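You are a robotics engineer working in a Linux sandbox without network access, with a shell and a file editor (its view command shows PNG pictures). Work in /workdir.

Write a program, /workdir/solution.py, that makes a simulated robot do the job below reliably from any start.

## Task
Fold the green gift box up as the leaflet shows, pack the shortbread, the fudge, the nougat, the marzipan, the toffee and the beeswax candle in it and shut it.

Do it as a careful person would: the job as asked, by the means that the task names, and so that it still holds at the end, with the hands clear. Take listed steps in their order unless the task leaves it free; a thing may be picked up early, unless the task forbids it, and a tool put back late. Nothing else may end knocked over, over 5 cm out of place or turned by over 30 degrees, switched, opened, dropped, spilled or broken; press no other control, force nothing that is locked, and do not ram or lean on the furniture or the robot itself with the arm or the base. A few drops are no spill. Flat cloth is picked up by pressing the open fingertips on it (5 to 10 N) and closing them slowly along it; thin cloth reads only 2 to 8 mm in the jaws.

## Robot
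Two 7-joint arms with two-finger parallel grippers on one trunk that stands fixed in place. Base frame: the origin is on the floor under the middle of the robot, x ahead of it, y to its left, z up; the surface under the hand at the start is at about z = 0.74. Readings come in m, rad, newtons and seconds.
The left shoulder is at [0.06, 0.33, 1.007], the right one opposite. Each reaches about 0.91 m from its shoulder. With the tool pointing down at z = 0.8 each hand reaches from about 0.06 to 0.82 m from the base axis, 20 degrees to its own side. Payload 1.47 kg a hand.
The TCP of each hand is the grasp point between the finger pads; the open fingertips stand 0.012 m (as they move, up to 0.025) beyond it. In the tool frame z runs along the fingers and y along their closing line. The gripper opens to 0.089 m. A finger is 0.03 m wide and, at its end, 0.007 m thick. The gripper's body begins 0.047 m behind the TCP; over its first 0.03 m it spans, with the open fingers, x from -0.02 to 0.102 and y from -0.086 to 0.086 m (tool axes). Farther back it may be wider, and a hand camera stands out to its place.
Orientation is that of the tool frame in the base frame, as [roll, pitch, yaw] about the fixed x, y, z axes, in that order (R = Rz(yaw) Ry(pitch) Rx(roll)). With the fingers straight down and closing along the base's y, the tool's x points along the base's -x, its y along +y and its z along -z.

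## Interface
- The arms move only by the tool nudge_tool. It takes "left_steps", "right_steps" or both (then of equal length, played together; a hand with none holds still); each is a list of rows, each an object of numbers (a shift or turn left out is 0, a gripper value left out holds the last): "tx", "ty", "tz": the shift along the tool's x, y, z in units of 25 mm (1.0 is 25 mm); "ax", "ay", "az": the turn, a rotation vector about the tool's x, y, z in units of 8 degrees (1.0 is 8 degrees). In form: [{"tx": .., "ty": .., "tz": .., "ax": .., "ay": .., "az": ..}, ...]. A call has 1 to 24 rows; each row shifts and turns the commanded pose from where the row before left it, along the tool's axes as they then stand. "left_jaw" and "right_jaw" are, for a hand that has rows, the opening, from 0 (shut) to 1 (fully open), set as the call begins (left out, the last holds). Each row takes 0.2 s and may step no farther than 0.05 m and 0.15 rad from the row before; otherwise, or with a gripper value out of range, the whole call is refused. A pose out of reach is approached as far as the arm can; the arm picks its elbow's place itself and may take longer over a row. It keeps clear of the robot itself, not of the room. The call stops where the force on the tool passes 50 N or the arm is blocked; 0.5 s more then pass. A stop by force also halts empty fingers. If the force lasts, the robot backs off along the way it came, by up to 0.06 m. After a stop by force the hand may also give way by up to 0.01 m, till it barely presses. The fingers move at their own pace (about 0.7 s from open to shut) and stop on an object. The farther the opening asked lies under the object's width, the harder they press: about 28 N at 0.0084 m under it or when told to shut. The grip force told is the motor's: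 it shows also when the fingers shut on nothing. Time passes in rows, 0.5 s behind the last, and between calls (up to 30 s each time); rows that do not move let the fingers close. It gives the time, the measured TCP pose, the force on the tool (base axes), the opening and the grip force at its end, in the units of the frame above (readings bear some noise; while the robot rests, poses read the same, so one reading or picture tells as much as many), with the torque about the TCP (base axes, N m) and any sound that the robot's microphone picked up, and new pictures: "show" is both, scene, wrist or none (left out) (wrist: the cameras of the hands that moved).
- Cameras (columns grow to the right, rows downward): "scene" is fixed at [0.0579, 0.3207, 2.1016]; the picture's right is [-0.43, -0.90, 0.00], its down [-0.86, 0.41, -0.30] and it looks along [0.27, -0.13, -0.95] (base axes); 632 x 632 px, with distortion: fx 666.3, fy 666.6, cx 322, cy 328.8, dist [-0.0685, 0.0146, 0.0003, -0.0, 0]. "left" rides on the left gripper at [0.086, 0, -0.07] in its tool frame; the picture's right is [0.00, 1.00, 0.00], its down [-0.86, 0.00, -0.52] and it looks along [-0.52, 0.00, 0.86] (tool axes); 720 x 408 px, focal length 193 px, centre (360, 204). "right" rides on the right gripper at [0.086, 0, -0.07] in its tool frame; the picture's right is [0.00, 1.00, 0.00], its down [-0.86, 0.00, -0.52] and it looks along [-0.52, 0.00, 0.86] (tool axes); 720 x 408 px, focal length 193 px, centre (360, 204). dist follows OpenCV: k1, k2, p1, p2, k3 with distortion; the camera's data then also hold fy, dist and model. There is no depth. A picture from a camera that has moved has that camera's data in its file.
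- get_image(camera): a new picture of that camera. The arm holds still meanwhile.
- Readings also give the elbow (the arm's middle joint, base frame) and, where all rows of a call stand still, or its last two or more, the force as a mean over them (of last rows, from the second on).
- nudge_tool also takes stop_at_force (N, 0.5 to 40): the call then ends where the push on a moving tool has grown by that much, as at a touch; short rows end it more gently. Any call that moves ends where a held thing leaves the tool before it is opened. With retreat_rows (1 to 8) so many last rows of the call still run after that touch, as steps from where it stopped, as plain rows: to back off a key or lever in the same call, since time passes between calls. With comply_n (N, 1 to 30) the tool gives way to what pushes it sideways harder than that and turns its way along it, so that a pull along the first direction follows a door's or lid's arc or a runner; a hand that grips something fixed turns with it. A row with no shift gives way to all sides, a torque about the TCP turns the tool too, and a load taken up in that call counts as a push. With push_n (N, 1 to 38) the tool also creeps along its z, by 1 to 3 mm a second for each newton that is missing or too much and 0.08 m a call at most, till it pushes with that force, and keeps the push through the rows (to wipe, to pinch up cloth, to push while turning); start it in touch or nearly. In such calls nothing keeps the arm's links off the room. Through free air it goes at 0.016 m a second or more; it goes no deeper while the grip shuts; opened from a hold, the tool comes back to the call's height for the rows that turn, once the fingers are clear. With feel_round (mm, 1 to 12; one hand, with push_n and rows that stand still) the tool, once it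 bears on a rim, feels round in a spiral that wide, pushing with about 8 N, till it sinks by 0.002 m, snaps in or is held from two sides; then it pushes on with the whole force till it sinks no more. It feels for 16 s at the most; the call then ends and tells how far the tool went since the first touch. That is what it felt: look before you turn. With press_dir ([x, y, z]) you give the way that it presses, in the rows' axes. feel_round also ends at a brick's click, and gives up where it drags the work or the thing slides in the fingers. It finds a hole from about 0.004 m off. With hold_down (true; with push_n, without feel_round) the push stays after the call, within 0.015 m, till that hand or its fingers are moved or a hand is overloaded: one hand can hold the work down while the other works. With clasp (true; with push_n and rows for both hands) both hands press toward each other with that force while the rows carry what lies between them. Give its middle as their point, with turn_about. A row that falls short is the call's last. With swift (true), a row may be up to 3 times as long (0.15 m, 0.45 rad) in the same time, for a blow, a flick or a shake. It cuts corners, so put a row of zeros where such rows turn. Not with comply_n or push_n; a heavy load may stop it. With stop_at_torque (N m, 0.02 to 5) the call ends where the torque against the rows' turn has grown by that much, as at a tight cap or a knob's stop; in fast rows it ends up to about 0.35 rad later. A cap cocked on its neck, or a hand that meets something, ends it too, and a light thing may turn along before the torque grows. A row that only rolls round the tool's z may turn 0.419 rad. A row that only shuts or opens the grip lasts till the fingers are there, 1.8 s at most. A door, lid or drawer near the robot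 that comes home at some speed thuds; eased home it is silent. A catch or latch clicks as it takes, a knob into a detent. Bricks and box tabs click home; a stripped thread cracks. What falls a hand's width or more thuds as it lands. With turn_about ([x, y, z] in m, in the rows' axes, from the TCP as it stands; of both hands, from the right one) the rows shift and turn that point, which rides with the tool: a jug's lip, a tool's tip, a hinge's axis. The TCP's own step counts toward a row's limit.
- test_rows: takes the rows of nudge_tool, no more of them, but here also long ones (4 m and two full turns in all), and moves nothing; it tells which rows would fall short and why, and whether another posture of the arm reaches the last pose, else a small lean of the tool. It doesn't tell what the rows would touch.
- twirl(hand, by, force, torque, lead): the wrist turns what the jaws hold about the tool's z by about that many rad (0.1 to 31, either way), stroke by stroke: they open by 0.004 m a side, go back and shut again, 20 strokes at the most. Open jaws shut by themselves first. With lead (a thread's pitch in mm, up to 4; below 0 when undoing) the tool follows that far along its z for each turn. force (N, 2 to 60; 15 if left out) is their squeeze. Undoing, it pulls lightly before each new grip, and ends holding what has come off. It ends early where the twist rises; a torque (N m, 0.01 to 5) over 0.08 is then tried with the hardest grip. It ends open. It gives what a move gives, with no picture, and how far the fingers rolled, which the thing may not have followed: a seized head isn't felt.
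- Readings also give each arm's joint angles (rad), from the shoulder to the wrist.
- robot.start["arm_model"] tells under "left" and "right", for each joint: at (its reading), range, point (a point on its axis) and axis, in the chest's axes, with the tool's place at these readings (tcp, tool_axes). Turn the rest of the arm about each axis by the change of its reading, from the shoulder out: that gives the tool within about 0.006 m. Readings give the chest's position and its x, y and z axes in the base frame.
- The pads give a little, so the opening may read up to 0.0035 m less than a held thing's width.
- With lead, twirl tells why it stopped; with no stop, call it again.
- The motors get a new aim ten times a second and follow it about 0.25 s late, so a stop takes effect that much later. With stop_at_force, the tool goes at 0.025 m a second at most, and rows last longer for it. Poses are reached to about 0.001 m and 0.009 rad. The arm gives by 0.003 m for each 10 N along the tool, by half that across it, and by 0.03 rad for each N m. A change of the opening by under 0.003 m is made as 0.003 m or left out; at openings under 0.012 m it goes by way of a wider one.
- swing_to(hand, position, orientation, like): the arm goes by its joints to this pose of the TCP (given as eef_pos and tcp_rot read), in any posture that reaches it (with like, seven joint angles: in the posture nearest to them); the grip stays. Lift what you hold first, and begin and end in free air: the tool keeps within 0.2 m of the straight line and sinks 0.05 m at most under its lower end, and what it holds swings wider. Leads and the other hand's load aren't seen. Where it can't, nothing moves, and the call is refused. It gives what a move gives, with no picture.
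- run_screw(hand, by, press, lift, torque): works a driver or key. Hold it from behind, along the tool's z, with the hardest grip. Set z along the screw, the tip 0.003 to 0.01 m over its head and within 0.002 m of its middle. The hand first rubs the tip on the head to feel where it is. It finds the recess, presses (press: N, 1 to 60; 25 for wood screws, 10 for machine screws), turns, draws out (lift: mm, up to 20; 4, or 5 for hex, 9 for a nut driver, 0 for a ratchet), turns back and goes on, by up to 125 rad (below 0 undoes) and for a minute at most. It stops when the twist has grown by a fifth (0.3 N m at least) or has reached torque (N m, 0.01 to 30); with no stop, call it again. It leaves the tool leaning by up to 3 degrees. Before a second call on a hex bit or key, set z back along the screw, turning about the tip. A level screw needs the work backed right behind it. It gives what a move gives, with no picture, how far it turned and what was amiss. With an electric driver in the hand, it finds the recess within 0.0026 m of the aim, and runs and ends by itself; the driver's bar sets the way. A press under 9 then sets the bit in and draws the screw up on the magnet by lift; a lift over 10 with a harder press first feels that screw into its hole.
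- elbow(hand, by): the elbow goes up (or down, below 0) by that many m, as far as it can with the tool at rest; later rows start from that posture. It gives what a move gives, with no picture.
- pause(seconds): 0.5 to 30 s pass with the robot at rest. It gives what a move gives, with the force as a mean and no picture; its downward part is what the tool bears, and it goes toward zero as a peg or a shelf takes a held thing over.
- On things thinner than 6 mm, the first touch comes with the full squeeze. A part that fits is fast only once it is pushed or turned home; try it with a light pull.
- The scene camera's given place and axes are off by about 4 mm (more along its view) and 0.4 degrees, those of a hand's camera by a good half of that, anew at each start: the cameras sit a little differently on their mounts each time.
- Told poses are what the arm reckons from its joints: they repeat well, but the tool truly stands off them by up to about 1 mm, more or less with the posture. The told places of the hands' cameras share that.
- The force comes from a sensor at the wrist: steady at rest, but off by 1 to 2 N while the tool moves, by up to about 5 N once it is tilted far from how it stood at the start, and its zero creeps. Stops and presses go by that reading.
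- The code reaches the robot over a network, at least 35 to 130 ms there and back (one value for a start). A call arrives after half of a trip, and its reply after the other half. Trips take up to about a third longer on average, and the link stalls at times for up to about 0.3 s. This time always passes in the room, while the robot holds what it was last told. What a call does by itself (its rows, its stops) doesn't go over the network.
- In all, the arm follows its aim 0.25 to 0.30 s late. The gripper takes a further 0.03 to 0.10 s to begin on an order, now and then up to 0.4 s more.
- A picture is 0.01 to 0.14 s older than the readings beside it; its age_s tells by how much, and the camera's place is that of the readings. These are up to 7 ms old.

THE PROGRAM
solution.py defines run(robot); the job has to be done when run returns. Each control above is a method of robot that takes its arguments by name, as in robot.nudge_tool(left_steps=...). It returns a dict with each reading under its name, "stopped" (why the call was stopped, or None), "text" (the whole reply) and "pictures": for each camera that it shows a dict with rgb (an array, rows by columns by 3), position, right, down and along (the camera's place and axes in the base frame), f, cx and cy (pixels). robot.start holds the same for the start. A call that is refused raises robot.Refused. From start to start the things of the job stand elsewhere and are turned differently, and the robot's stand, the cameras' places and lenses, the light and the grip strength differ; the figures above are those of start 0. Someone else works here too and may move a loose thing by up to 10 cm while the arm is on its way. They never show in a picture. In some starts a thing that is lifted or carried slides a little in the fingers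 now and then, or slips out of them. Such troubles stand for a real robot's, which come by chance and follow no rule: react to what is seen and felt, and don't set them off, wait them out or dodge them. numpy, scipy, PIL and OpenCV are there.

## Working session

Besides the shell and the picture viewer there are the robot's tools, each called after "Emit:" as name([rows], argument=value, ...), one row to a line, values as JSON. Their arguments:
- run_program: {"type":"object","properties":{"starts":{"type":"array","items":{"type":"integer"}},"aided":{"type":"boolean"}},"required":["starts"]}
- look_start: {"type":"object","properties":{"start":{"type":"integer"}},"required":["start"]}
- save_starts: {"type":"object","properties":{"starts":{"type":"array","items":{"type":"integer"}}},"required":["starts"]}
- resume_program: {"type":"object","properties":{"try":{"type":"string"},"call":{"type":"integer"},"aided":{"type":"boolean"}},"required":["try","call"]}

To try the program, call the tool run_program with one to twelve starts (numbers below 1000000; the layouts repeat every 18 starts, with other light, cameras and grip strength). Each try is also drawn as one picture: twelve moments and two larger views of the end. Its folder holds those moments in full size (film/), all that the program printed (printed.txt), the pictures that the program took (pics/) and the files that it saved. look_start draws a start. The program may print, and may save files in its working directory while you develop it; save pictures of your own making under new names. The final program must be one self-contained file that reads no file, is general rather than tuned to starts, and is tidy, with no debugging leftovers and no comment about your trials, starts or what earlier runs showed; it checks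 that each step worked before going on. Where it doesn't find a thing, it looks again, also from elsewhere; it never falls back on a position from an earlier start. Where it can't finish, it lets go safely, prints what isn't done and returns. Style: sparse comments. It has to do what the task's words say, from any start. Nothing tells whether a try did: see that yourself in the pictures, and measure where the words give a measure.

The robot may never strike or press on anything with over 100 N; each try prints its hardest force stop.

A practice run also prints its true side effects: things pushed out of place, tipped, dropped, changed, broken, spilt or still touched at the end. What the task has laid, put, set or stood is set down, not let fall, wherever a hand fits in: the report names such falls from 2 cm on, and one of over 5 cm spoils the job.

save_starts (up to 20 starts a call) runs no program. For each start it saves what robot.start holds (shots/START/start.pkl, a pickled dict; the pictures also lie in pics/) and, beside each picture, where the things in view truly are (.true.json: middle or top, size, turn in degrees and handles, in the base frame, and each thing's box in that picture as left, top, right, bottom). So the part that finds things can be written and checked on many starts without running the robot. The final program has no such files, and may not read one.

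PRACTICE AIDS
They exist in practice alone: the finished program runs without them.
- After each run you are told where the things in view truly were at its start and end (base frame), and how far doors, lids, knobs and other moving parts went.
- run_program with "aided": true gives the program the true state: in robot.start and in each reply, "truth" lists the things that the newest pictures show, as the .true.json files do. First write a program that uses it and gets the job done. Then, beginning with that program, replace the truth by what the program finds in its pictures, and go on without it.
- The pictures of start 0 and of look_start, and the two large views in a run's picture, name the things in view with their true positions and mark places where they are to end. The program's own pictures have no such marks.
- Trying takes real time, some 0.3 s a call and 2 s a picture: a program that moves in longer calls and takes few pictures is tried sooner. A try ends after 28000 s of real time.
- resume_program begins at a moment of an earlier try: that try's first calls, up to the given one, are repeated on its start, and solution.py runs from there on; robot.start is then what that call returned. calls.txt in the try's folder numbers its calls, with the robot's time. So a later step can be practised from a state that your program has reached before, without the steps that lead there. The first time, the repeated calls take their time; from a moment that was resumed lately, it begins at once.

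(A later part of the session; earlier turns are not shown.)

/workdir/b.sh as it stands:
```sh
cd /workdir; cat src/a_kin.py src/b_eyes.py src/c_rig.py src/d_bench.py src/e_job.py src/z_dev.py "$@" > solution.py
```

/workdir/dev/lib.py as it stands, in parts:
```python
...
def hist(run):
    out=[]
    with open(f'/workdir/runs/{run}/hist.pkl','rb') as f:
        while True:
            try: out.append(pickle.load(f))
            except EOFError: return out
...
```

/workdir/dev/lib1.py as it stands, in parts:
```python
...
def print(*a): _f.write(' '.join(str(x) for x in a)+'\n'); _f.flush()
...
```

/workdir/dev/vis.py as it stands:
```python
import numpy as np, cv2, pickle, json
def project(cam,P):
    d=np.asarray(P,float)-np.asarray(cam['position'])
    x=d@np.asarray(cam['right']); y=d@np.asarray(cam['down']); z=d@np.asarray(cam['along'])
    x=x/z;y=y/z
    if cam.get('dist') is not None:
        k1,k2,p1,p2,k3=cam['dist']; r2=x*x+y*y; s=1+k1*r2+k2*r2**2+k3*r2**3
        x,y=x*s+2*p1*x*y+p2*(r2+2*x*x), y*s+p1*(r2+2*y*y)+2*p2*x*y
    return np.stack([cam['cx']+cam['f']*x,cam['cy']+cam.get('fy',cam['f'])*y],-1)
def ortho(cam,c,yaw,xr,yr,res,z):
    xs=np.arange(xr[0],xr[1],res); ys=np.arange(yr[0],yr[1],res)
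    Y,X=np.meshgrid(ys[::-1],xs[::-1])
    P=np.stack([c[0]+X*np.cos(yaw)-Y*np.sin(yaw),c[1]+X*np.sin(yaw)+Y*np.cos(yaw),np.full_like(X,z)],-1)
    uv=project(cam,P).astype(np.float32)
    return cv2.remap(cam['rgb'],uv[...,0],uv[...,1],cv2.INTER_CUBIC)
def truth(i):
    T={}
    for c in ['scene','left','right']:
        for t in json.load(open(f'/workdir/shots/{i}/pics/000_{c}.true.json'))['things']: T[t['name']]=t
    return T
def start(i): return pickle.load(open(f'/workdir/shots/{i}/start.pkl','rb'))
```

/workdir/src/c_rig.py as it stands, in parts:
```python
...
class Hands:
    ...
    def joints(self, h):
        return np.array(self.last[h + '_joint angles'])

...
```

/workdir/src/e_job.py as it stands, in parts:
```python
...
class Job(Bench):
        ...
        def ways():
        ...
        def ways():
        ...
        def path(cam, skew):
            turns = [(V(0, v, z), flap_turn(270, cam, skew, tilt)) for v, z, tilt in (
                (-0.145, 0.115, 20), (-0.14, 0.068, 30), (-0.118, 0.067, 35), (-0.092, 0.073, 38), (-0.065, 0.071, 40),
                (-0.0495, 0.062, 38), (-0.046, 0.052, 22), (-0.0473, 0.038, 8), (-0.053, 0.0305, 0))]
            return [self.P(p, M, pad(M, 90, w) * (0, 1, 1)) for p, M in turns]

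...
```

```bash
cd /workdir; cat src/e_job.py | tail -n +331; cat src/z_dev.py; cat dev/fake.py dev/why.py
```

```text
    def spot(self, name, views, span):
        """Look for a thing around where it was; tells whether it was found."""
        near = self.things[name].middle
        sighting = Sighting(*self.eyes.find(name, views, near, span, TABLE + CARD * self.packed(name)))
        sighting = self.spotted(name, views, sighting)  # DEV
        if sighting.score > 0.5:
            self.things[name] = sighting
        return sighting.score > 0.5

    def seek(self, name):
        """Look for a thing from several places."""
        self.things.pop(name, None)
        for x, y in ((0, -0.3), (0, -0.08), (0.1, -0.22), (-0.1, -0.22), (0, -0.42)):
            self.look_down(R, self.centre + V(x, y, 0), 0.22)
            self.find_things([n for n in THINGS if not self.packed(n)], self.pictures([R]))
            if name in self.things:
                return
        raise Failed(f'the {name} is not found')

    def stays(self, name, h):
        """Look at a thing under the hand; tells whether it still stands as planned for."""
        before = self.things[name]
        views = self.pictures([h])
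        if not (self.spot(name, views, 0.03) or self.spot(name, views, 0.15)):
            self.g.move({h: [self.g.shifted(h, 0.03 * UP)]})
            self.seek(name)
            return False
        now = self.things[name]
        return np.linalg.norm(now.middle - before.middle) < 0.012 and abs((now.yaw - before.yaw + 90) % 180 - 90) < 12

    def pack(self, name):
        g = self.g
        self.creases = ['back wall']
        if name not in self.things:
            self.seek(name)
        self.above()
        planned, box = self.things[name], self.box.state[:3].copy()
        way = self.go(self.grasps(name))
        h, (size, place) = way.hand, way.detail

        def pick():
            now = self.things[name]
            turn = rot(UP, (now.yaw - planned.yaw + 90) % 180 - 90)
            return now.middle + turn @ (way.keys[1][0] - planned.middle), turn @ way.keys[1][1]

        for height in (0.028, 0):
            if not self.stays(name, h) or g.move({h: [raised(pick(), height)] * 2}, step=0.02 if height else 0.005, stop_at_force=8):
                g.move({h: [g.shifted(h, 0.03 * UP)]})
                return False
        for w in (size - 0.004, 0.015):
            g.grip(h, w)
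            self.rep(h, f"grip {size} {g.width(h)} {g.last[h + '_finger_force']}")  # DEV
            if self.holds(h):
                break
        g.carrying, size = self.holds(h) and h, max(g.width(h), size * (not self.holds(h)))
        rest = self.things.pop(name)
        if g.carrying and not g.move({h: [g.shifted(h, 0.065 * UP)]}, step=0.02) and self.holds(h):
            rest = Sighting(1, self.centre + self.axes @ V(*SLOTS[name], CARD), box[2] + 90)
            if self.go([Way(h, g.jaw[h], [raised(place, 0.062), place], None, 0)], 0.072) and self.holds(h):
                self.set_down(h, place, box)
        g.carrying = None
        g.grip(h, size + 0.009)
        p, M = g.cmd[h]
        g.move({h: [(V(*p[:2], TABLE + 0.11), M)] * 2}, step=0.02)
        self.things[name] = rest
        self.stays(name, h)
        thing = self.things[name]
        askew = abs((thing.yaw - self.box.state[2]) % 180 - 90) * (THINGS[name][0] > THINGS[name][1])
        return np.abs(self.local(thing.middle)[:2] - SLOTS[name]).max() < 0.007 and askew < 12

    def set_down(self, h, place, box):
        g = self.g
        self.see()
        turn = rot(UP, self.box.state[2] - box[2])
        place = self.centre + turn @ (place[0] - V(*box[:2], TABLE)), turn @ place[1]
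        if not g.move({h: [raised(place, 0.062), raised(place, 0.028)]}, step=0.02):
            g.tare(h)
            g.move({h: [raised(place, 0.008), raised(place, 0.004), raised(place, 0.002), place]}, step=0.004, stop_at_force=5)
            self.rep(h, f'set {g.width(h)}')  # DEV

    def shut(self):
        """The left hand swings the lid over and cradles it while the right leads the tuck in behind the front wall."""
        g, w, self.creases = self.g, 0.085, ('back wall', 'lid', 'tuck')
        now = self.box['back wall'], self.box['lid']

        def behind(N, wall, lid, along, gap=0):
            p = BACK + 0.0483 * radial(90, wall) + along * radial(90, wall + lid) + (CARD / 2 + gap) * radial(90, wall + lid - 90)
            return self.P(p, N, V(0, -np.sign(N[1, 1]) * (w / 2 + 0.005), tip_ext(w)))

        def cradle(N, z, v=0.079):
            return self.P(V(0, v, z), N, V(0, np.sign(N[1, 1]) * w / 2, tip_ext(w)))

        def swing(N):
            stages = ((45, 1, 0.13, 0.012), (60, 4, 0.125, 0.004), (75, 8, 0.12), (90, 12, 0.11), (90, 25, 0.1), (90, 42, 0.09), (90, 55, 0.085))
            return [behind(N, *a) for a in [(*now, 0.19, 0.05), (*now, 0.13, 0.03)] + [s for s in stages if sum(s[:2]) > sum(now)]]

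        def ways():
            return [Way(L, w, [raised(swing(N)[0], 0.05)] + swing(N) + [cradle(N, 0.024)], N, 0) for N in (ori(0, 30, 90), ori(180, 30, 90))]

        N = self.arrange(ways, {R: [((0, -0.0991, 0.039), ori(270, 30, 270))]}, 11).detail
        g.move({L: swing(N)[:2]}, step=0.02)
        g.move({L: swing(N)[2:]}, step=0.012)
        self.rep(L, 'pushed', snap=True)  # DEV
        g.move({L: [cradle(N, 0.052, 0.083), cradle(N, 0.041)]}, step=0.005)
        self.rep(L, 'cradle', snap=True)  # DEV
        at = lambda v, z: self.P(V(0, v, z), ori(270, 8, 270), V(-0.015, 0, TIP[2]))
        (p, M), self.held = g.pose(R), None
        g.move({R: [(p + self.axes @ d, M) for d in (V(0, 0, 0), V(0, -0.004, 0.002), V(0, -0.025, 0.005))] + [at(-0.105, 0.085)]}, step=0.008)
        self.rep(R, 'outside', snap=True)  # DEV
        g.move({R: [at(-0.092, 0.083), at(-0.083, 0.068), at(-0.075, 0.06), at(-0.0625, 0.056)]}, step=0.005)
        self.rep(R, 'tucked', snap=True)  # DEV
        g.move({L: [cradle(N, 0.024)]}, step=0.004)
        self.rep(L, 'down', snap=True)  # DEV
        g.move({R: [at(-0.085, 0.056), at(-0.085, 0.095), at(-0.045, 0.095), at(-0.045, 0.06), at(-0.045, 0.048)]}, step=0.01)
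        self.rep(R, 'home', snap=True)  # DEV
        g.move({L: [g.shifted(L, self.axes @ V(0, 0.02, 0.07))]}, step=0.015)
        g.move({R: [g.shifted(R, self.axes @ V(0, -0.04, 0.07))]}, step=0.015)
        g.wait(3)
        self.check({'back wall': 88, 'lid': 91, 'tuck': 87, 'back ear': 90})
        return self.box['back wall'] + self.box['lid'] > 176

    def fold(self):
        base = {L: [(0.045, 0.02), (0, 0.05)], R: [(-0.035, -0.02), (0, -0.05)]}
        lid = {L: [(0, 0.2), (0.03, 0.2), (0.04, 0.24)], R: [(0, 0.17), (-0.03, 0.17), (0.03, 0.17)]}
        self.until('folding the near side', self.flap, 'near side', base, 78)
        self.slide(V(-HALF_U, 0, 0.028), 270, V(0.47, 0.14, 8))
        self.until('folding the far side', self.flap, 'far side', base, 78)
        for su, sv in ((1, 1), (-1, 1), (-1, -1), (1, -1)):
            self.until('folding an ear', self.ear, su, sv)
        self.until('creasing the inner wall', self.flap, 'inner wall', {L: [(0, 0.05)]}, 45)
        self.until('raising the front wall', self.front_wall)
        self.until('locking the front wall', self.roll)
        self.slide(V(0, -0.0735, 0.028), 0, V(0.47, 0.02, 8))
        self.until('creasing the back wall', self.back_wall)
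        for name, least in (('far wing', 84), ('near wing', 84), ('tuck', 30)):
            self.until(f'folding the {name}', self.flap, name, lid, least)
        self.until('setting the tray down', self.tray_down)

    def fill(self):
        missing = list(THINGS)
        for _ in range(3):
            for name in missing:
                self.until(f'packing the {name}', self.pack, name)
            self.look_down(R, self.centre + self.axes @ V(0, 0.06, 0), 0.17)
            views = self.pictures([R])
            missing = [name for name in THINGS if not (self.spot(name, views, 0.02) and self.packed(name))]
            if not missing:
                return
        raise Failed('not seen in the box: ' + ', '.join(missing))

    def withdraw(self, *hands):
        self.let_go()
        for h in hands:
            self.go([Way(h, self.g.jaw[h], [self.g.park(h)], None, 0)])


def run(robot):
    job = Job(robot)
    try:
        job.survey()
        job.fold()
        job.fill()
        job.until('shutting the lid', job.shut)
        job.withdraw(L, R)
        note('DONE')  # DEV
    except (Failed, robot.Refused) as why:
        note('FAILED', why)  # DEV
        print(f'Not done: {job.doing} and all that follows ({why}).')
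        with suppress(Failed, robot.Refused):
            job.back_off()


import pickle, time
np.set_printoptions(precision=3, suppress=True, linewidth=200)
_f = open('log.txt', 'w')
_h = open('hist.pkl', 'wb')
TRUTH, CALLS, FRESH = {}, [0], set()
NAMES = {'left side': 'near side', 'right side': 'far side', 'left front ear': 'near front ear', 'right front ear': 'far front ear',
         'left back ear': 'near back ear', 'right back ear': 'far back ear', 'left lid wing': 'near wing', 'right lid wing': 'far wing', 'lid flap': 'tuck'}
SNAP = True


def note(*a):
    _f.write(' '.join(str(x) for x in a) + '\n'); _f.flush()


def keep(*a):
    pickle.dump(a, _h); _h.flush()


def learn(o):
    for t in o.get('truth', []) or []:
        n = t['name'][15:] if 'now' in t else t['name']
        TRUTH[NAMES.get(n, n)] = t; FRESH.add(NAMES.get(n, n))


def trace(g, control, args):
    o = g.last; CALLS[0] += 1; FRESH.clear()
    for l in o['text'].split('\n'):
        if l.strip() and not l.startswith(('clock', 'left_', 'right_', 'chest', 'stopped in', 'left joints', 'right joints')) and 'stops so far' not in l: note('   |', l[:220])
    if o['stopped']: note('   stopped:', o['stopped'][:150])
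    keep('call', CALLS[0], control, {k: v for k, v in args.items() if 'steps' not in k}, {k: v for k, v in o.items() if k not in ('pictures', 'text', 'truth')})
    gap = segment_gaps(*[g.arm[h].capsules(g.joints(h), g.width(h)) for h in (L, R)]).min()
    if gap < 0.008: note(f'   GAP {gap:.3f}')


def short(n):
    return n if ' ' not in n else ''.join(w[0] for w in n.split()) + ('g' if 'wing' in n else '')


def angles():
    return ' '.join(f"{short(n)}={t['now']:.0f}" for n, t in sorted(TRUTH.items()) if n in FRESH and 'now' in t and abs(t['now']) > 0.5)


def _pictures(s, hands=(L, R)):
    views = []
    for h in hands:
        o = s.robot.get_image(camera=h); CALLS[0] += 1; learn(o); views += s.eyes.views(o)
        views[-1].number = CALLS[0]
    return views


def cams(views):
    return [(v.hand, getattr(v, 'number', 0), {k: x for k, x in v.picture.items() if k != 'rgb'}) for v in views]


def _rep(s, h, tag='', point=TIP, snap=False):
    if snap and SNAP and TRUTH and not DRY(s):
        views = s.pictures([R if h == R or tag in ('pushed', 'cradle', 'down') else L])
        keep('snap', CALLS[0], tag, cams(views), s.box.state.copy(), dict(TRUTH), set(FRESH), dict(s.eyes.mount), s.eyes.gain)
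    note(f"#{CALLS[0]} {tag} t={s.g.last['clock']} {h[0]} p={np.round(s.at(h, point) * 1000, 1)} F={np.round(s.force(h), 1)} ", angles())


def DRY(s):
    return getattr(s.robot, 'dry', False) is True


def true_state(s):
    x = s.box.state.copy(); b = TRUTH['green gift box']
    for n in s.box.names:
        if n in FRESH and (s.box[n] or abs(TRUTH[n]['now']) > 3): x[s.box.slot(n)] = TRUTH[n]['now']
    x[:3] = *b['centre'][:2], b['yaw']
    if b['tilt'] > 5:
        x[:2] -= HALF_V * (1 - np.cos(D(b['tilt']))) * az(b['yaw'] + 90)[:2]
        x[s.box.slot('base')] = b['tilt']; x[s.box.slot('back wall')] = 0
    return x


def _seen(s, folded, views, state=None):
    if DRY(s): return None
    st = s.box.state if state is None else state
    keep('see', CALLS[0], folded, cams(views), s.box.state.copy(), dict(TRUTH), set(FRESH), dict(s.eyes.mount), s.eyes.gain)
    keep('job', CALLS[0], {n: tuple(t) for n, t in s.things.items()}, s.held, (s.g.fence, s.g.slopes), dict(s.g.cmd), dict(s.g.jaw), dict(s.g.zero), st)
    text = f"#{CALLS[0]} see {folded} t={s.g.last['clock']} agree={s.eyes.agreement(st, views).sum(1).round()} d={((st - s.box.state)[:3] * (1000, 1000, 1)).round(1)}"
    if not TRUTH:
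        note(text, ' '.join(f'{short(n)}={st[s.box.slot(n)]:.0f}' for n in s.box.names if st[s.box.slot(n)]))
        return state
    x = true_state(s); e = st - x
    note(text, 'err', (e[:3] * (1000, 1000, 1)).round(1), ' '.join(f'{short(n)}={x[i]:.0f}' + (f'({e[i]:+.0f})' if abs(e[i]) > 3 else '') + '?' * (n not in FRESH and n != 'base') for n in s.box.names for i in [s.box.slot(n)] if st[i] or x[i]))


def _spotted(s, name, views, sighting):
    if DRY(s): return s.things[name]
    keep('spot', CALLS[0], name, cams(views), s.box.state.copy(), dict(TRUTH), set(FRESH), dict(s.eyes.mount), s.eyes.gain, tuple(s.things[name]))
    text = f'#{CALLS[0]} spot {name} {sighting.score:.2f} local {(s.local(sighting.middle) * 1000).round(1)} {sighting.yaw}'
    if name in FRESH:
        t = TRUTH[name]; text += f" err {((sighting.middle[:2] - t['centre'][:2]) * 1000).round(1)} {(sighting.yaw - t['yaw'] + 90) % 180 - 90:.0f} tilt {t['tilt']} z {t['foot_top_z']}"
    note(text)
    return sighting


Bench.rep, Bench.seen, Bench.pictures, Bench.spotted = _rep, _seen, _pictures, _spotted
import sys,os,re; sys.path.insert(0,'/workdir/dev')
import numpy as np, kin3 as K, vis
from scipy.spatial.transform import Rotation as Rot
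class Fake:
    dry=True
    class Refused(Exception): pass
    def __init__(s,i):
        st=vis.start(i); s.arm={h:K.Arm(st,h) for h in('left','right')}
        s.q={h:np.array(st[h+'_joint angles']) for h in s.arm}; s.w={h:0.0888 for h in s.arm}
        s.cmd={h:(np.array(st[h+'_eef_pos']),Rot.from_euler('xyz',st[h+'_tcp_rot']).as_matrix()) for h in s.arm}
        s.T=vis.truth(i); s.start=st; s.t=0; s.push={}; s.gap=1; s.bad=[]; s.n=0; s.pics=0
    def reply(s):
        o=dict(clock=round(s.t,1),stopped=None,text='clock click',pictures={}); s.n+=1
        for h in s.arm:
            p,M=s.cmd[h]; w=s.w[h]
            o.update({h+'_eef_pos':p,h+'_tcp_rot':Rot.from_matrix(M).as_euler('xyz'),h+'_joint angles':s.q[h],h+'_gripper_width':w,h+'_ft_force':np.zeros(3)+s.push.get(h,0),h+'_torque':np.zeros(3),h+'_finger_force':20})
        return o
    def nudge_tool(s,**a):
        H=[h for h in s.arm if h+'_steps' in a]; n=len(a[H[0]+'_steps']); assert 1<=n<=24
        for h in H:
            if h+'_jaw' in a: s.w[h]=a[h+'_jaw']*0.0888
        s.push={H[0]:-s.cmd[H[0]][1]@np.array(a['press_dir'])*a['push_n']} if 'press_dir' in a else {}
        for k in range(n):
            for h in H:
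                r=a[h+'_steps'][k]; p,M=s.cmd[h]; t=np.array([r[x] for x in('tx','ty','tz')])*0.025; v=np.radians([8*r[x] for x in('ax','ay','az')])
                assert np.linalg.norm(t)<=0.0501 and (np.linalg.norm(v)<=0.1501 or np.linalg.norm(v[:2])<1e-6 and abs(v[2])<0.419)
                s.cmd[h]=(p+M@t,M@K.rotvec(v)); q=s.arm[h].ik(s.cmd[h],s.q[h])
                if q is None or s.arm[h].slack(q)<-0.02: s.bad.append(s.step()+':'+h[0]+'reach')
                if q is not None: s.q[h]=q
            g=K.segment_gaps(*[s.arm[h].capsules(s.q[h],s.w[h]) for h in s.arm]).min(); s.gap=min(s.gap,g)
            if g<0.004: s.bad.append(s.step()+':gap')
        s.t+=0.2*n+0.7; return s.reply()
    def step(s):
        m=re.findall(r'STEP (.*?) \(',open('log.txt').read()); return ''.join(w[0] for w in m[-1].split())+str(len(m)) if m else 'survey'
    def swing_to(s,hand,position,orientation,like):
        s.cmd[hand]=(np.array(position),Rot.from_euler('xyz',orientation).as_matrix()); s.q[hand]=np.array(like); s.t+=5; return s.reply()
    def pause(s,seconds): s.t+=seconds; return s.reply()
    def get_image(s,camera): s.pics+=1; return dict(pictures={camera:s.start['pictures'][camera]})
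def load(f):
    G={}; exec(compile(open('/workdir/solution.py').read(),'/workdir/solution.py','exec'),G)
    B=G['Bench']
    def hold(j,h,spot,M,force):
        j.g.move({h:[j.stance(spot,M)[1]]}); j.held=h,spot,M; f.t+=3
    def ft(j,names,views):
        for n in names: j.things[n]=G['Sighting'](1,np.r_[f.T[n]['centre'][:2],.74],f.T[n]['yaw']*(f.T[n]['size'][0]>.05))
    def see(j,*a): f.pics+=2
    G["Eyes"].track=lambda e,s,*a:s
    B.hold=hold; B.find_things=ft; B.see=see; G['Job'].spot=lambda j,*a:True; G['Eyes'].fits=lambda *a:True
    return G
def one(i):
    d=f'/tmp/dry/{i}'; os.makedirs(d,exist_ok=True); os.chdir(d)
    f=Fake(i); G=load(f); import time; t=time.process_time()
    G['print']=lambda *a:None; G['run'](f)
    log=open('log.txt').read(); out=''
    for l in log.split('\n'):
        if l.startswith('STEP'): out+='|'
        m=re.match(r'arrange (\w+) score (\S+) cost (\S+) \S+ moves (\d)',l)
        if m: out+=m[1][0].upper()+('' if float(m[2])>=.7 else m[2][1:])+('' if float(m[3])<.15 else '/'+m[3].lstrip('0'))
        if l.startswith('berth'): v=[float(x) for x in re.findall(r'-?\d+\.\d*',l)]; out+=f'({v[0]+v[3]:.2f},{v[1]+v[4]:.2f},{v[2]+v[5]:.0f})'.replace('0.','.')
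        if l.startswith('FAILED'): out+=' '+l
    return f"{i} t={f.t:.0f} n={f.n}+{f.pics} cpu={time.process_time()-t:.0f} gap={f.gap:.3f} {out} {sorted(set(f.bad))}"
if __name__=='__main__':
    from multiprocessing import Pool
    with Pool(2) as p:
        for r in p.imap(one,[int(x) for x in sys.argv[1:]] or range(18)): print(r,flush=True)
# python dev/why.py start 'step text' : print the limits along the chosen way
import sys,os; sys.path.insert(0,'/workdir/dev')
import fake, numpy as np
i=int(sys.argv[1]); os.chdir(f'/tmp/dry/{i}'); f=fake.Fake(i); G=fake.load(f); B=G['Bench']; H=G['Hands']
def limits(g,h,keys,w):
    q=g.arm[h].solve(keys[0],g.joints(h)); out=[]
    for k in keys:
        q=None if q is None else g.arm[h].ik(k,q)
        if q is None: out.append('noik'); break
        b=g.body(h,[q],w); th=b[2]>.02; W=G['segment_gaps']([x[th] for x in b],g.obstacles).min(1); a=g.arm[h]; s=np.minimum(q-a.lim[:,0],a.lim[:,1]-q); s[3]=min(s[3],q[3]-.62)
        out.append(f"[j{s.argmin()} {s.min():.2f} q5 {q[5]:.2f} room {g.room(b):.1f} work{np.flatnonzero(th)[W.argmin()]} {W.min()*1000:.0f} gap {g.gap(h,[q],w,g.state())*1000:.0f}]")
    return ' '.join(out)
old=B.arrange
def arrange(j,ways,*a):
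    w=old(j,ways,*a)
    if sys.argv[2] in j.doing: print(limits(j.g,w.hand,w.keys,w.jaw)); sys.exit()
    return w
B.arrange=arrange
oldgo=B.go
def go(j,ways,*a):
    try: return oldgo(j,ways,*a)
    except G['Failed']:
        print(j.doing,j.box.state[:3],'carrying',j.g.carrying,len(ways),{n:t.middle[:2].round(2).tolist() for n,t in j.things.items()},'back',j.g.back(j.box.state[1]))
        for w in ways[:5]: print(w.hand,round(w.cost,2),w.keys[1][0].round(3),np.round(G['split'](w.keys[0][1])[1]),limits(j.g,w.hand,w.keys[:2],w.jaw))
        sys.exit()
B.go=go
G['run'](f)
```

```bash
cd /workdir; sh b.sh; export OMP_NUM_THREADS=1; (for i in 1 2 7 10; do echo == $i; python dev/why.py $i 'zzz'; done > /tmp/w1.txt 2>&1 &) ; for i in 17 11 16; do echo == $i; python dev/why.py $i 'zzz'; done; sleep 30; cat /tmp/w1.txt
```

```text
== 17
packing the fudge [0.409 0.108 2.149] carrying right 1 {'nougat': [0.51, -0.12], 'marzipan': [0.35, -0.01], 'toffee': [0.32, -0.21], 'beeswax candle': [0.4, -0.1], 'shortbread': [0.36, 0.14]} back 0.594280066093465
right 0 [0.41  0.141 0.775] -88.0 [j0 -0.30 q5 1.06 room 12.1 work13 97 gap 269] [j0 -0.34 q5 0.95 room 4.5 work13 36 gap 272]
== 11
packing the marzipan [0.53  0.12  9.512] carrying None 84 {'marzipan': [0.49, -0.02], 'toffee': [0.64, -0.23], 'beeswax candle': [0.62, -0.06], 'shortbread': [0.47, 0.14], 'fudge': [0.53, 0.15], 'nougat': [0.58, 0.16]} back 0.7793307550523707
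right 0.03 [ 0.487 -0.019  0.772] -14.0 [j3 1.18 q5 0.81 room 11.5 work15 92 gap 362] [j3 1.15 q5 0.66 room 3.8 work15 30 gap 355]
right 0.05 [ 0.487 -0.019  0.772] 166.0 [j6 0.76 q5 0.81 room 11.5 work20 92 gap 334] [j6 0.76 q5 0.66 room 3.8 work20 30 gap 354]
right 0.11 [ 0.487 -0.019  0.772] -14.0 [j3 1.18 q5 0.81 room 11.5 work15 92 gap 362] [j3 1.15 q5 0.66 room 3.8 work15 30 gap 355]
right 0.13 [ 0.487 -0.019  0.772] 166.0 [j6 0.76 q5 0.81 room 11.5 work20 92 gap 334] [j6 0.76 q5 0.66 room 3.8 work20 30 gap 354]
right 0.15 [ 0.492 -0.02   0.774] -14.0 [j3 1.17 q5 1.04 room 11.8 work15 94 gap 378] [j3 1.21 q5 0.90 room 4.3 work15 34 gap 372]
== 16
packing the marzipan [0.52  0.116 8.307] carrying None 90 {'marzipan': [0.49, -0.17], 'toffee': [0.61, -0.02], 'beeswax candle': [0.54, 0.0], 'shortbread': [0.46, 0.14], 'fudge': [0.52, 0.15], 'nougat': [0.57, 0.15]} back 0.7857758076478352
right 0.04 [ 0.493 -0.173  0.772] -176.0 [j6 0.18 q5 0.73 room 14.3 work20 114 gap 398] [j6 0.17 q5 0.55 room 6.3 work15 50 gap 391]
right 0.04 [ 0.493 -0.173  0.772] 4.0 [j3 0.91 q5 0.73 room 10.3 work15 114 gap 398] [j3 0.88 q5 0.55 room 6.3 work20 50 gap 391]
right 0.12 [ 0.493 -0.173  0.772] -176.0 [j6 0.18 q5 0.73 room 14.3 work20 114 gap 398] [j6 0.17 q5 0.55 room 6.3 work15 50 gap 391]
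right 0.12 [ 0.493 -0.173  0.772] 4.0 [j3 0.91 q5 0.73 room 10.3 work15 114 gap 398] [j3 0.88 q5 0.55 room 6.3 work20 50 gap 391]
right 0.16 [ 0.488 -0.173  0.774] -176.0 [j6 0.32 q5 0.43 room 14.4 work20 116 gap 405] [j6 0.33 q5 0.23 room 6.6 work15 53 gap 394]
== 1
packing the shortbread [0.456 0.064 4.475] carrying right 1 {'fudge': [0.38, -0.07], 'nougat': [0.41, -0.26], 'marzipan': [0.47, -0.13], 'toffee': [0.53, -0.12], 'beeswax candle': [0.57, -0.19]} back 0.6477778251553435
right 0 [0.402 0.09  0.774] -86.0 [j0 -0.14 q5 0.96 room 11.0 work20 88 gap 246] [j0 -0.21 q5 0.85 room 3.4 work20 27 gap 245]
== 2
packing the nougat [0.414 0.128 9.231] carrying right 1 {'marzipan': [0.43, -0.07], 'toffee': [0.44, -0.15], 'beeswax candle': [0.28, -0.15], 'shortbread': [0.36, 0.15], 'fudge': [0.41, 0.16]} back 0.5702833068779001
right 0 [0.46  0.166 0.775] -81.0 [j0 -0.43 q5 1.15 room 11.1 work15 89 gap 280] [j0 -0.45 q5 1.05 room 3.5 work15 28 gap 282]
== 7
packing the marzipan [0.414 0.062 6.316] carrying right 1 {'toffee': [0.54, -0.12], 'beeswax candle': [0.38, -0.18], 'shortbread': [0.36, 0.09], 'fudge': [0.41, 0.09], 'nougat': [0.46, 0.1]} back 0.5723069057943612
right 0 [0.419 0.032 0.775] -84.0 [j0 0.03 q5 0.89 room 11.9 work15 95 gap 322] [j0 -0.06 q5 0.78 room 4.8 work15 39 gap 322]
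== 10
```

```bash
cd /workdir; cat dev/lib.py; ls runs | tail -12; python - <<'E'
import sys; sys.path.insert(0,'dev')
import lib, numpy as np
np.set_printoptions(precision=2,suppress=True,linewidth=200)
print(lib.start(0)['arm_model']['right']['range'], lib.start(0)['arm_model']['left']['range'])
for r in ('038_start13','038_start3'):
    H=[x for x in lib.hist(r) if x[0]=='call']
    for x in H[::14]:
        o=x[4]; print(x[1],np.array(o['right_joint angles']),np.array(o['right_eef_pos']),'  ',np.array(o['left_joint angles']))
E
```

```text
import sys,os,glob; sys.path.insert(0,'/workdir/dev')
import numpy as np
np.set_printoptions(precision=3,suppress=True,linewidth=220)
for _f in sorted(glob.glob('/workdir/src/[ab]*.py')): exec(compile(open(_f).read(),_f,'exec'))
from vis import start, truth
def overlay(box,state,view,S=2):
    im=cv2.resize(np.uint8(view.picture['rgb']),None,fx=S,fy=S,interpolation=cv2.INTER_CUBIC)
    panel,_,px,n,d=box.edges(state,view); off,plain=view.find_edges(px,n,8)
    for p,o,pl,dd in zip(px,off,plain,d):
        c=(0,255,255) if abs(o)<1.3+0.0012*view.f/dd else (255,0,0) if pl else (255,255,0)
        cv2.circle(im,tuple(np.round(((p+.5)*S-.5)*8).astype(int)),int(5*S+2),c,-1,cv2.LINE_AA,3)
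    return im

import pickle
from PIL import Image
def hist(run):
    out=[]
    with open(f'/workdir/runs/{run}/hist.pkl','rb') as f:
        while True:
            try: out.append(pickle.load(f))
            except EOFError: return out
def picmap(run):
    calls=[int(l.split()[0]) for l in open(f'/workdir/runs/{run}/calls.txt') if 'get_image' in l]
    pics=[p for p in sorted(glob.glob(f'/workdir/runs/{run}/pics/*.png'),key=lambda p:int(os.path.basename(p).split('_')[0])) if not os.path.basename(p).startswith('000')]
    return dict(zip(calls,pics))
def load_views(run,rec,pm=None):
    pm=pm or picmap(run)
    return [View(h,dict(c,rgb=np.array(Image.open(pm[n]).convert('RGB'))),rec[7][h],rec[8][h]) for h,n,c in rec[3]]
032_start3
033_start3
034_start3
035_start3
036_start3
037_start3
038_start1
038_start12
038_start13
038_start3
038_start7
038_start8
[[-3.05433, 3.05433], [-2.02458, 2.05949], [-3.05433, 3.05433], [-0.05236, 3.15905], [-3.05433, 3.05433], [-1.65806, 3.10669], [-3.05433, 3.05433]] [[-3.05433, 3.05433], [-2.02458, 2.05949], [-3.05433, 3.05433], [-0.05236, 3.15905], [-3.05433, 3.05433], [-1.65806, 3.10669], [-3.05433, 3.05433]]
1 [ 1.71 -0.56 -1.28  2.11 -0.56  1.26 -2.47] [ 0.49 -0.23  0.97]    [ 0.04 -0.25 -0.01  2.21 -0.01  1.19  1.6 ]
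23 [ 0.7   0.56  0.38  1.81 -0.33  0.77  2.25] [0.36 0.17 0.81]    [ 0.44  0.15 -0.36  2.59  1.53  0.49  0.81]
42 [ 0.31 -0.55 -0.04  2.59 -0.02  1.09  0.98] [ 0.36 -0.25  0.95]    [ 0.66 -0.2  -0.26  2.84 -0.11  0.49 -0.91]
60 [0.71 0.65 0.16 1.84 0.91 0.44 1.43] [0.44 0.17 0.77]    [ 0.36  0.57 -0.27  1.79  0.28  1.24  1.7 ]
83 [ 1.36  0.76 -0.27  1.55  0.04  0.76  2.53] [0.35 0.25 0.78]    [ 0.18  0.21 -0.46  2.47  0.86  0.72  0.76]
105 [ 0.21  0.78  0.64  1.5  -0.12  0.91 -1.87] [0.51 0.13 0.84]    [ 0.35  0.1  -0.31  2.62  1.    0.55  0.9 ]
127 [ 0.14  0.62  0.66  1.96 -0.25  0.55 -2.44] [0.45 0.09 0.79]    [ 0.35  0.09 -0.31  2.63  0.99  0.55  0.9 ]
146 [ 0.64  0.58  0.39  1.92 -0.66  0.62 -1.84] [0.39 0.14 0.78]    [ 0.35  0.09 -0.31  2.63  0.99  0.55  0.9 ]
163 [ 0.63  0.58  0.4   1.91 -0.65  0.63 -1.84] [0.39 0.14 0.78]    [ 0.33  0.52 -0.13  1.78  0.32  1.24  0.4 ]
184 [ 0.71  0.32 -0.12  2.06  0.58  0.69  1.56] [0.48 0.01 0.84]    [ 0.3  -0.03 -0.25  2.57  0.95  0.7   1.54]
203 [0.9  0.7  0.13 1.61 0.68 0.5  1.83] [0.4  0.28 0.83]    [ 0.24  0.28 -0.27  2.13  0.12  0.84  1.64]
220 [0.87 0.82 0.17 1.58 0.72 0.42 1.74] [0.4  0.28 0.77]    [ 0.23  0.33 -0.28  2.02  0.13  0.97  1.62]
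238 [ 1.54  0.89 -0.38  1.42 -0.15  0.68  2.82] [0.33 0.31 0.78]    [ 0.01  0.43 -0.31  2.14  0.61  1.11  1.02]
257 [0.87 0.82 0.18 1.59 0.71 0.41 1.74] [0.4  0.28 0.77]    [ 0.11 -0.1  -0.35  2.64  0.09  0.61 -0.13]
278 [ 0.78  0.22 -0.26  2.18  0.07  0.75  1.31] [ 0.47 -0.09  0.84]    [ 0.07 -0.14 -0.36  2.62  0.18  0.68 -0.25]
299 [ 1.1   0.76 -0.27  1.55  0.25  0.87  2.13] [0.45 0.15 0.77]    [ 0.07 -0.14 -0.35  2.62  0.18  0.68 -0.25]
319 [ 1.06 -0.13 -0.48  2.58 -0.1   0.68  1.85] [ 0.37 -0.13  0.84]    [ 0.07 -0.14 -0.35  2.62  0.18  0.68 -0.25]
340 [ 1.04  0.5  -0.48  1.83  0.29  0.88  2.  ] [ 0.52 -0.    0.83]    [ 0.07 -0.14 -0.35  2.62  0.18  0.68 -0.25]
361 [ 1.04  0.79 -0.37  1.52  0.34  0.89  1.95] [0.52 0.1  0.77]    [ 0.07 -0.14 -0.35  2.62  0.18  0.68 -0.25]
384 [ 1.07  0.47 -0.38  1.92  0.43  0.74  1.83] [0.47 0.05 0.82]    [ 0.37 -0.1  -0.18  2.54  0.81  0.68 -0.28]
1 [ 1.55 -0.72 -1.    2.19 -0.59  1.43 -2.36] [ 0.43 -0.23  1.01]    [ 0.04 -0.26 -0.02  2.21 -0.    1.18  1.59]
23 [ 0.47  0.43  0.59  2.12 -0.48  0.67 -0.28] [0.32 0.1  0.79]    [0.18 0.41 0.03 2.17 0.72 0.89 1.34]
42 [ 0.94  0.54  0.18  1.84 -0.14  0.77  2.66] [0.32 0.17 0.79]    [0.19 0.27 0.01 2.17 0.65 1.   1.43]
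60 [0.54 0.65 0.23 1.84 0.65 0.78 2.75] [0.41 0.11 0.76]    [ 0.28  0.54 -0.06  1.82  0.18  1.2   1.79]
83 [ 1.1   0.57  0.23  1.68 -0.38  0.87  2.21] [0.26 0.24 0.83]    [ 0.12  0.15 -0.27  2.54  0.84  0.66  0.8 ]
107 [ 0.35  0.32  0.41  2.12 -0.09  0.67  0.7 ] [0.43 0.02 0.82]    [ 0.26 -0.15 -0.12  2.69  0.73  0.62  1.21]
127 [0.27 0.42 0.47 2.18 0.08 0.44 0.51] [0.43 0.04 0.79]    [ 0.29  0.06 -0.12  2.67  0.99  0.5   0.95]
146 [ 0.83  0.43  0.16  2.11 -0.5   0.51  1.31] [0.37 0.1  0.78]    [ 0.29  0.06 -0.12  2.67  0.99  0.51  0.95]
163 [ 0.82  0.43  0.18  2.12 -0.48  0.5   1.28] [0.36 0.11 0.78]    [ 0.19  0.6   0.1   1.67  0.26  1.37 -0.6 ]
184 [0.39 0.21 0.15 2.23 0.52 0.61 1.6 ] [ 0.46 -0.03  0.84]    [ 0.16  0.01 -0.    2.53  0.97  0.69  1.55]
203 [0.68 0.62 0.33 1.78 0.55 0.37 1.91] [0.41 0.24 0.83]    [ 0.09  0.3  -0.01  2.08  0.02  0.84  1.73]
222 [0.69 0.63 0.32 1.78 0.57 0.38 1.9 ] [0.41 0.24 0.83]    [ 0.11  0.35 -0.04  1.97  0.04  0.98  1.71]
238 [ 1.03  0.79  0.26  1.52 -0.83  0.81  0.11] [0.34 0.27 0.78]    [-0.08  0.27 -0.13  2.38  0.93  0.79  0.7 ]
257 [0.69 1.09 0.19 1.05 0.48 1.03 1.99] [0.47 0.25 0.77]    [ 0.08 -0.02 -0.09  2.62  0.13  0.53 -0.02]
277 [ 0.79 -0.22 -0.2   2.83 -0.09  0.52  0.78] [ 0.31 -0.16  0.8 ]    [-0.02 -0.11 -0.15  2.59  0.23  0.67 -0.24]
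297 [ 0.94  0.53 -0.13  1.71  0.08  0.91  2.25] [0.45 0.11 0.84]    [-0.02 -0.11 -0.15  2.59  0.23  0.67 -0.24]
318 [ 0.86  0.74 -0.11  1.54  0.1   0.86  2.18] [0.5  0.11 0.78]    [-0.02 -0.11 -0.15  2.59  0.23  0.67 -0.24]
340 [ 0.62  0.08 -0.36  2.63  0.07  0.43  1.77] [ 0.41 -0.24  0.77]    [-0.02 -0.11 -0.15  2.59  0.23  0.67 -0.24]
361 [ 0.89  0.6  -0.22  1.71  0.17  0.84  2.04] [0.51 0.05 0.8 ]    [-0.02 -0.11 -0.15  2.6   0.23  0.67 -0.24]
```

```bash
cd /workdir; export OMP_NUM_THREADS=1; python - <<'E'
import re
s=open('dev/why.py').read()
s=s.replace("        for w in ways[:5]","        print('q',j.g.joints('right').round(2),j.g.joints('left').round(2)); print(np.array(f.trail)[::6].round(2))\n        for w in ways[:5]")
open('dev/why.py','w').write(s)
s=open('dev/fake.py').read()
s=s.replace("s.pics=0\n","s.pics=0; s.trail=[]\n",1).replace("s.n+=1\n","s.n+=1; s.trail.append(np.r_[s.q['right'],s.cmd['right'][0]])\n",1)
open('dev/fake.py','w').write(s)
E
(python dev/why.py 1 zzz > /tmp/w1.txt &); python dev/why.py 16 zzz | cut -c1-250; cat /tmp/w1.txt | cut -c1-250; sed -n 1,200p dev/kin3.py | grep -n "def ik" -A16
```

```text
packing the marzipan [0.52  0.116 8.307] carrying None 90 {'marzipan': [0.49, -0.17], 'toffee': [0.61, -0.02], 'beeswax candle': [0.54, 0.0], 'shortbread': [0.46, 0.14], 'fudge': [0.52, 0.15], 'nougat': [0.57, 0.15]} back 0.7857758076478352
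q [ 0.75  0.99  0.03  0.87 -0.02  1.27  2.2 ] [-0.28 -0.36 -0.28  2.44 -0.11  1.06  0.73]
[[ 1.63 -0.6  -1.09  1.92 -0.52  1.53 -2.49  0.47 -0.25  1.07]
 [ 0.48  0.74  0.31  1.2  -0.22  1.23  1.75  0.57  0.08  0.9 ]
 [ 0.51  0.95  0.67  1.42 -0.74  0.97 -0.2   0.43  0.2   0.76]
 [ 0.55  0.95  0.59  1.33 -0.84  0.95 -0.19  0.49  0.21  0.78]
 [ 0.81  0.82  0.2   1.23 -0.16  1.11  2.58  0.45  0.21  0.84]
 [ 0.29  0.76  0.55  1.65  0.23  0.5   1.95  0.52  0.17  0.83]
 [ 0.3   0.88  0.54  1.64  0.22  0.4   1.9   0.52  0.17  0.77]
 [ 0.3   0.88  0.54  1.64  0.22  0.4   1.9   0.52  0.17  0.77]
 [ 0.3   0.88  0.54  1.64  0.22  0.4   1.9   0.52  0.17  0.77]
 [ 0.3   0.88  0.54  1.64  0.22  0.4   1.9   0.52  0.17  0.77]
 [ 0.85  0.72  0.12  1.6  -0.31  0.74  2.65  0.45  0.18  0.78]
 [ 0.7   0.76  0.2   1.72 -0.19  0.24  2.48  0.49  0.2   0.77]
 [ 0.2   0.7   0.59  1.62 -0.38  0.9   0.83  0.53  0.06  0.82]
 [ 0.2   0.68  0.59  1.62 -0.37  0.91  0.82  0.54  0.06  0.83]
 [ 0.07  0.67  0.68  1.73 -0.26  0.73  0.71  0.53  0.07  0.83]
 [ 0.41  0.76  0.53  1.3  -0.39  1.18  0.89  0.53  0.12  0.88]
 [ 0.27  1.1   0.92  1.2  -0.86  1.22 -2.03  0.53  0.15  0.79]
 [ 0.24  0.92  0.87  1.62 -1.06  0.95 -1.7   0.47  0.15  0.78]
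 [ 0.23  0.92  0.87  1.63 -1.06  0.95 -1.7   0.47  0.14  0.78]
 [ 0.23  0.92  0.87  1.63 -1.06  0.95 -1.7   0.47  0.15  0.78]
 [ 0.17  0.79  0.97  1.61 -0.94  1.07 -1.79  0.47  0.14  0.86]
 [ 0.26  0.71  0.5   1.64 -0.42  0.89  0.78  0.53  0.04  0.79]
 [ 0.17  0.59  0.42  1.88  0.17  0.58  1.8   0.53  0.02  0.79]
 [ 0.24  0.41  0.45  1.66  0.17  0.93  1.97  0.53  0.07  0.95]
 [ 0.56  1.    0.48  1.4   0.14  0.45  2.08  0.47  0.28  0.77]
 [ 0.56  1.    0.48  1.4   0.14  0.45  2.08  0.47  0.28  0.77]
 [ 0.55  0.88  0.49  1.41  0.15  0.54  2.12  0.47  0.28  0.83]
 [ 0.64  1.13  0.74  1.19 -0.79  0.87 -0.26  0.39  0.31  0.77]
 [ 0.78  0.95  0.53  1.37 -1.08  0.7   0.13  0.39  0.32  0.79]
 [ 0.54  0.87  0.52  1.43  0.13  0.53  2.13  0.46  0.28  0.84]
 [ 0.55  1.    0.49  1.4   0.12  0.45  2.09  0.47  0.28  0.77]
 [ 0.55  1.    0.49  1.4   0.12  0.45  2.09  0.47  0.28  0.77]
 [ 0.47  0.62  0.24  1.64 -0.18  0.91  2.21  0.53  0.04  0.82]
 [ 0.44  0.43  0.2   2.11 -0.14  0.62  2.49  0.46 -0.03  0.77]
 [ 0.62  0.64  0.31  1.52 -0.21  1.02  2.41  0.46  0.14  0.85]
 [-0.32  0.57  0.74  1.83 -0.47  0.93 -1.72  0.59 -0.15  0.84]
 [ 0.76  0.79  0.07  1.24 -0.05  1.12  2.26  0.52  0.15  0.85]
 [ 0.75  1.    0.03  0.89 -0.02  1.24  2.2   0.57  0.15  0.84]]
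right 0.04 [ 0.493 -0.173  0.772] -176.0 [j6 0.18 q5 0.73 room 14.3 work20 114 gap 398] [j6 0.17 q5 0.55 room 6.3 work15 50 gap 391]
right 0.04 [ 0.493 -0.173  0.772] 4.0 [j3 0.91 q5 0.73 room 10.3 work15 114 gap 398] [j3 0.88 q5 0.55 room 6.3 work20 50 gap 391]
right 0.12 [ 0.493 -0.173  0.772] -176.0 [j6 0.18 q5 0.73 room 14.3 work20 114 gap 398] [j6 0.17 q5 0.55 room 6.3 work15 50 gap 391]
right 0.12 [ 0.493 -0.173  0.772] 4.0 [j3 0.91 q5 0.73 room 10.3 work15 114 gap 398] [j3 0.88 q5 0.55 room 6.3 work20 50 gap 391]
right 0.16 [ 0.488 -0.173  0.774] -176.0 [j6 0.32 q5 0.43 room 14.4 work20 116 gap 405] [j6 0.33 q5 0.23 room 6.6 work15 53 gap 394]
packing the shortbread [0.456 0.064 4.475] carrying right 1 {'fudge': [0.38, -0.07], 'nougat': [0.41, -0.26], 'marzipan': [0.47, -0.13], 'toffee': [0.53, -0.12], 'beeswax candle': [0.57, -0.19]} back 0.6477778251553435
q [ 2.11 -0.34 -1.93  2.29 -0.46  0.78 -2.89] [-0.61 -0.35  0.02  2.44  0.01  1.05  0.63]
[[ 1.61 -0.62 -1.04  1.96 -0.52  1.54 -2.46  0.46 -0.24  1.07]
 [ 0.36  0.4   0.3   1.74 -0.14  1.03  1.67  0.52 -0.    0.9 ]
 [ 0.42  0.67  0.61  1.87 -0.66  0.76 -0.1   0.39  0.13  0.76]
 [ 0.46  0.66  0.52  1.8  -0.79  0.74 -0.06  0.44  0.13  0.78]
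 [ 0.77  0.51  0.18  1.75 -0.11  0.9   2.62  0.41  0.13  0.84]
 [ 0.41  0.47  0.38  2.    0.72  0.44  2.65  0.46  0.12  0.83]
 [ 0.39  0.62  0.42  1.98  0.77  0.32  2.53  0.46  0.12  0.77]
 [ 0.39  0.62  0.42  1.98  0.77  0.32  2.53  0.46  0.12  0.77]
 [ 0.39  0.62  0.42  1.98  0.77  0.32  2.53  0.46  0.12  0.77]
 [ 0.92  0.6   0.37  1.67 -0.48  0.89 -2.48  0.29  0.23  0.83]
 [ 1.58  0.17 -0.53  2.35  0.04  0.49  2.52  0.31  0.08  0.83]
 [ 0.47  1.05  0.34  0.85 -0.13  1.33 -2.53  0.6   0.1   0.83]
 [ 0.37  0.69  0.4   1.48 -0.1   1.07 -2.48  0.52  0.07  0.84]
 [ 0.81  0.48 -0.11  2.05  0.22  0.57  0.45  0.46  0.02  0.76]
 [ 0.55  0.43  0.14  2.12  0.74  0.44 -0.04  0.46  0.05  0.79]
 [ 0.71  0.41 -0.03  2.11  0.46  0.52  0.22  0.46  0.03  0.79]
 [ 0.61  0.29 -0.03  2.21  0.95  0.58 -0.3   0.46 -0.    0.82]
 [ 1.1   0.62 -0.31  1.77  0.25  0.8   0.59  0.45  0.1   0.78]
 [ 1.37  0.49 -0.44  2.1   0.08  0.46  0.84  0.4   0.09  0.78]
 [ 1.37  0.49 -0.44  2.1   0.08  0.46  0.84  0.4   0.09  0.78]
 [ 1.37  0.49 -0.44  2.1   0.08  0.46  0.84  0.4   0.09  0.78]
 [ 1.1   0.44 -0.44  2.05  0.29  0.7   0.39  0.46 -0.01  0.79]
 [ 1.08  0.37 -0.54  2.21  0.92  0.64  1.31  0.46 -0.04  0.79]
 [ 1.28  0.47 -0.53  1.71  0.66  0.87  1.92  0.45  0.16  0.91]
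 [ 1.19  0.74 -0.27  1.71  1.23  0.53  1.48  0.41  0.23  0.77]
 [ 1.19  0.74 -0.27  1.71  1.23  0.53  1.48  0.41  0.23  0.77]
 [ 1.23  0.62 -0.34  1.75  1.11  0.6   1.61  0.41  0.23  0.83]
 [ 1.54  0.92 -0.53  1.41  0.44  0.89  2.42  0.34  0.26  0.76]
 [ 1.8   0.92 -0.74  1.59  0.26  0.64  2.63  0.34  0.27  0.79]
 [ 0.95  0.98 -0.33  1.07  0.92  1.24  1.89  0.47  0.24  0.83]
 [ 0.95  1.07 -0.31  1.07  0.95  1.16  1.83  0.47  0.24  0.77]
 [ 0.95  1.07 -0.31  1.07  0.95  1.16  1.83  0.47  0.24  0.77]
 [ 1.3   0.48 -0.65  2.06  0.41  0.77  1.88  0.45 -0.02  0.79]
 [ 2.32 -0.49 -2.18  2.3  -0.68  0.66 -2.74  0.5  -0.26  0.77]]
right 0 [0.402 0.09  0.774] -86.0 [j0 -0.14 q5 0.96 room 11.0 work20 88 gap 246] [j0 -0.21 q5 0.85 room 3.4 work20 27 gap 245]
94:    def ik(self, pose, q, swivel=None, rounds=30):
95-        q = np.array(q, float)
96-        for _ in range(rounds):
97-            p, M, P, A = self.fk(q)
98-            e = np.concatenate([pose[0] - p, 0.3 * cv2.Rodrigues(pose[1] @ M.T)[0][:, 0]])
99-            J = np.vstack([np.cross(A, p - P).T, 0.3 * A.T])
100-            if swivel is not None:
101-                J, e = np.vstack([J, 0.3 * np.eye(7)[2]]), np.append(e, 0.3 * (swivel - q[2]))
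102-            if e @ e < 1e-8:
103-                return q
104-            d = J.T @ np.linalg.solve(J @ J.T + 1e-4 * np.eye(len(e)), e)
105-            q += d * min(1, 0.4 / np.abs(d).max())
106-        return None
107-
108-    def slack(self, q):
109-        """Least angle left to a joint limit or to the stretched elbow."""
110-        return min((q - self.lim[:, 0]).min(), (self.lim[:, 1] - q).min(), q[3] - 0.62)
```

```bash
cd /workdir; cat dev/ed.py; grep -l elbow\  runs/*/calls.txt | head; grep -n "swing" runs/038_start13/calls.txt; sed -n 1,12p runs/038_start13/calls.txt | cut -c1-200; sed -n 1,30p runs/038_start13/log.txt | cut -c1-200
```

```text
class Ed:
    def __init__(s,f): s.p='/workdir/src/'+f+'.py'; s.s=open(s.p).read()
    def __enter__(s): return s
    def __exit__(s,t,*a):
        if t is None: open(s.p,'w').write(s.s)
    def r(s,a,b,n=1):
        assert s.s.count(a)>=1 and (n!=1 or s.s.count(a)==1),(s.s.count(a),a); s.s=s.s.replace(a,b)
    def cut(s,a,b,new=''):
        assert s.s.count(a)==1,(s.s.count(a),a); i=s.s.index(a); j=s.s.index(b,i+1) if b else len(s.s); s.s=s.s[:i]+new+s.s[j:]
1:1 5.4 s swing_to
2:2 10.8 s swing_to
1 5.4 s swing_to
2 10.8 s swing_to
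3 10.8 s get_image
4 10.9 s get_image
5 15.9 s nudge_tool
6 18.9 s nudge_tool
7 19.0 s get_image
8 19.1 s get_image
9 22.4 s nudge_tool
10 25.1 s nudge_tool
11 25.2 s get_image
12 25.3 s get_image
thing shortbread Sighting(score=0.7846568822860718, middle=array([ 0.473, -0.087,  0.74 ]), yaw=np.float64(132.0))
thing fudge Sighting(score=0.8240572214126587, middle=array([ 0.442, -0.165,  0.74 ]), yaw=np.float64(166.0))
thing nougat Sighting(score=0.7591353058815002, middle=array([ 0.388, -0.018,  0.74 ]), yaw=np.float64(176.0))
thing marzipan Sighting(score=0.7018426060676575, middle=array([ 0.365, -0.126,  0.74 ]), yaw=np.float64(112.0))
thing toffee Sighting(score=0.7251433730125427, middle=array([ 0.514, -0.002,  0.74 ]), yaw=0)
thing beeswax candle Sighting(score=0.6892363429069519, middle=array([ 0.553, -0.137,  0.74 ]), yaw=0)
arrange left score 1.00 cost 0.00 0 moves 1 102.0
arrange right score 1.00 cost 0.04 0 moves 1 -138.0
arrange left score 1.00 cost 0.00 0 moves 1 22.0
arrange right score 1.00 cost 0.00 0 moves 1 -88.0
#12 see survey t=25.1 agree=[668.  31.] d=[0. 0. 0.] err [ 0.8 -0.4  0.1] 
STEP folding the near side ('near side',)
arrange right score 1.00 cost 0.00 0.19 moves 2 hold (0.045, 0.02, 0.003) 90.0 [-33.   0.   0.]
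#16 see () t=32.3 agree=[208.  34.] d=[ 0.3  0.5 -0.2] err [ 1.1  0.1 -0.2] 
#18 hold t=35.4 l p=[44.9 19.9  2.3] F=[ 0.4 -0.4 30.3]  
#20 in t=38.0 r p=[-144.3   -4.1    0.7] F=[-3.7 -0.1  4.6]  
#21 in t=39.7 r p=[-143.    -3.8    0.3] F=[-14.3  -3.2   6.9]  
#22 a42 t=41.3 r p=[-132.    -4.4   26.3] F=[-14.5  -0.5   3.4]  
#23 a72 t=42.5 r p=[-109.3   -4.2   45.1] F=[-10.7  -1.3  14.2]  
#26 over t=48.4 r p=[-80.3  -5.   25.4] F=[-4.  -0.9  1.4]  
#28 squash t=51.2 r p=[-53.9  -2.6  18.7] F=[-12.1   0.1   9.1]  nbe=-71 nfe=-71 ns=159
#32 see ('near side',) t=56.9 agree=[151.  22.] d=[3.9 3.4 0.5] err [1.  0.6 0.3] ns=89 nfe=-39(+39) nbe=-39(+39)
berth [ 0.431  0.222 33.329] [  0.   0. -24.]
arrange left score 1.00 cost 0.10 0 moves 2 -90.0
#38 see () t=70.0 agree=[229.  53.] d=[-0.8  1.7  0. ] err [1.3 2.3 0.4] ns=89 nfe=-39 nbe=-39
#40 pinch t=73.1 l p=[-96.9  -0.1  28.2] F=[ 0.3  0.1 -0. ]  
#45 see () t=76.9 agree=[306.  24.] d=[1.6 0.5 0.2] err [0.9 1.8 0.5] ns=89 nfe=-39 nbe=-39
STEP folding the far side ('far side',)
arrange left score 0.80 cost 0.00 0.19 moves 2 hold (0, -0.05, 0.003) -90.0 [33. -0.  0.]
#50 see () t=90.5 agree=[258.  24.] d=[-1.6 -2.6  0. ] err [-0.7 -0.8  0.6] ns=89 nfe=-39 nbe=-39(-5)?
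```

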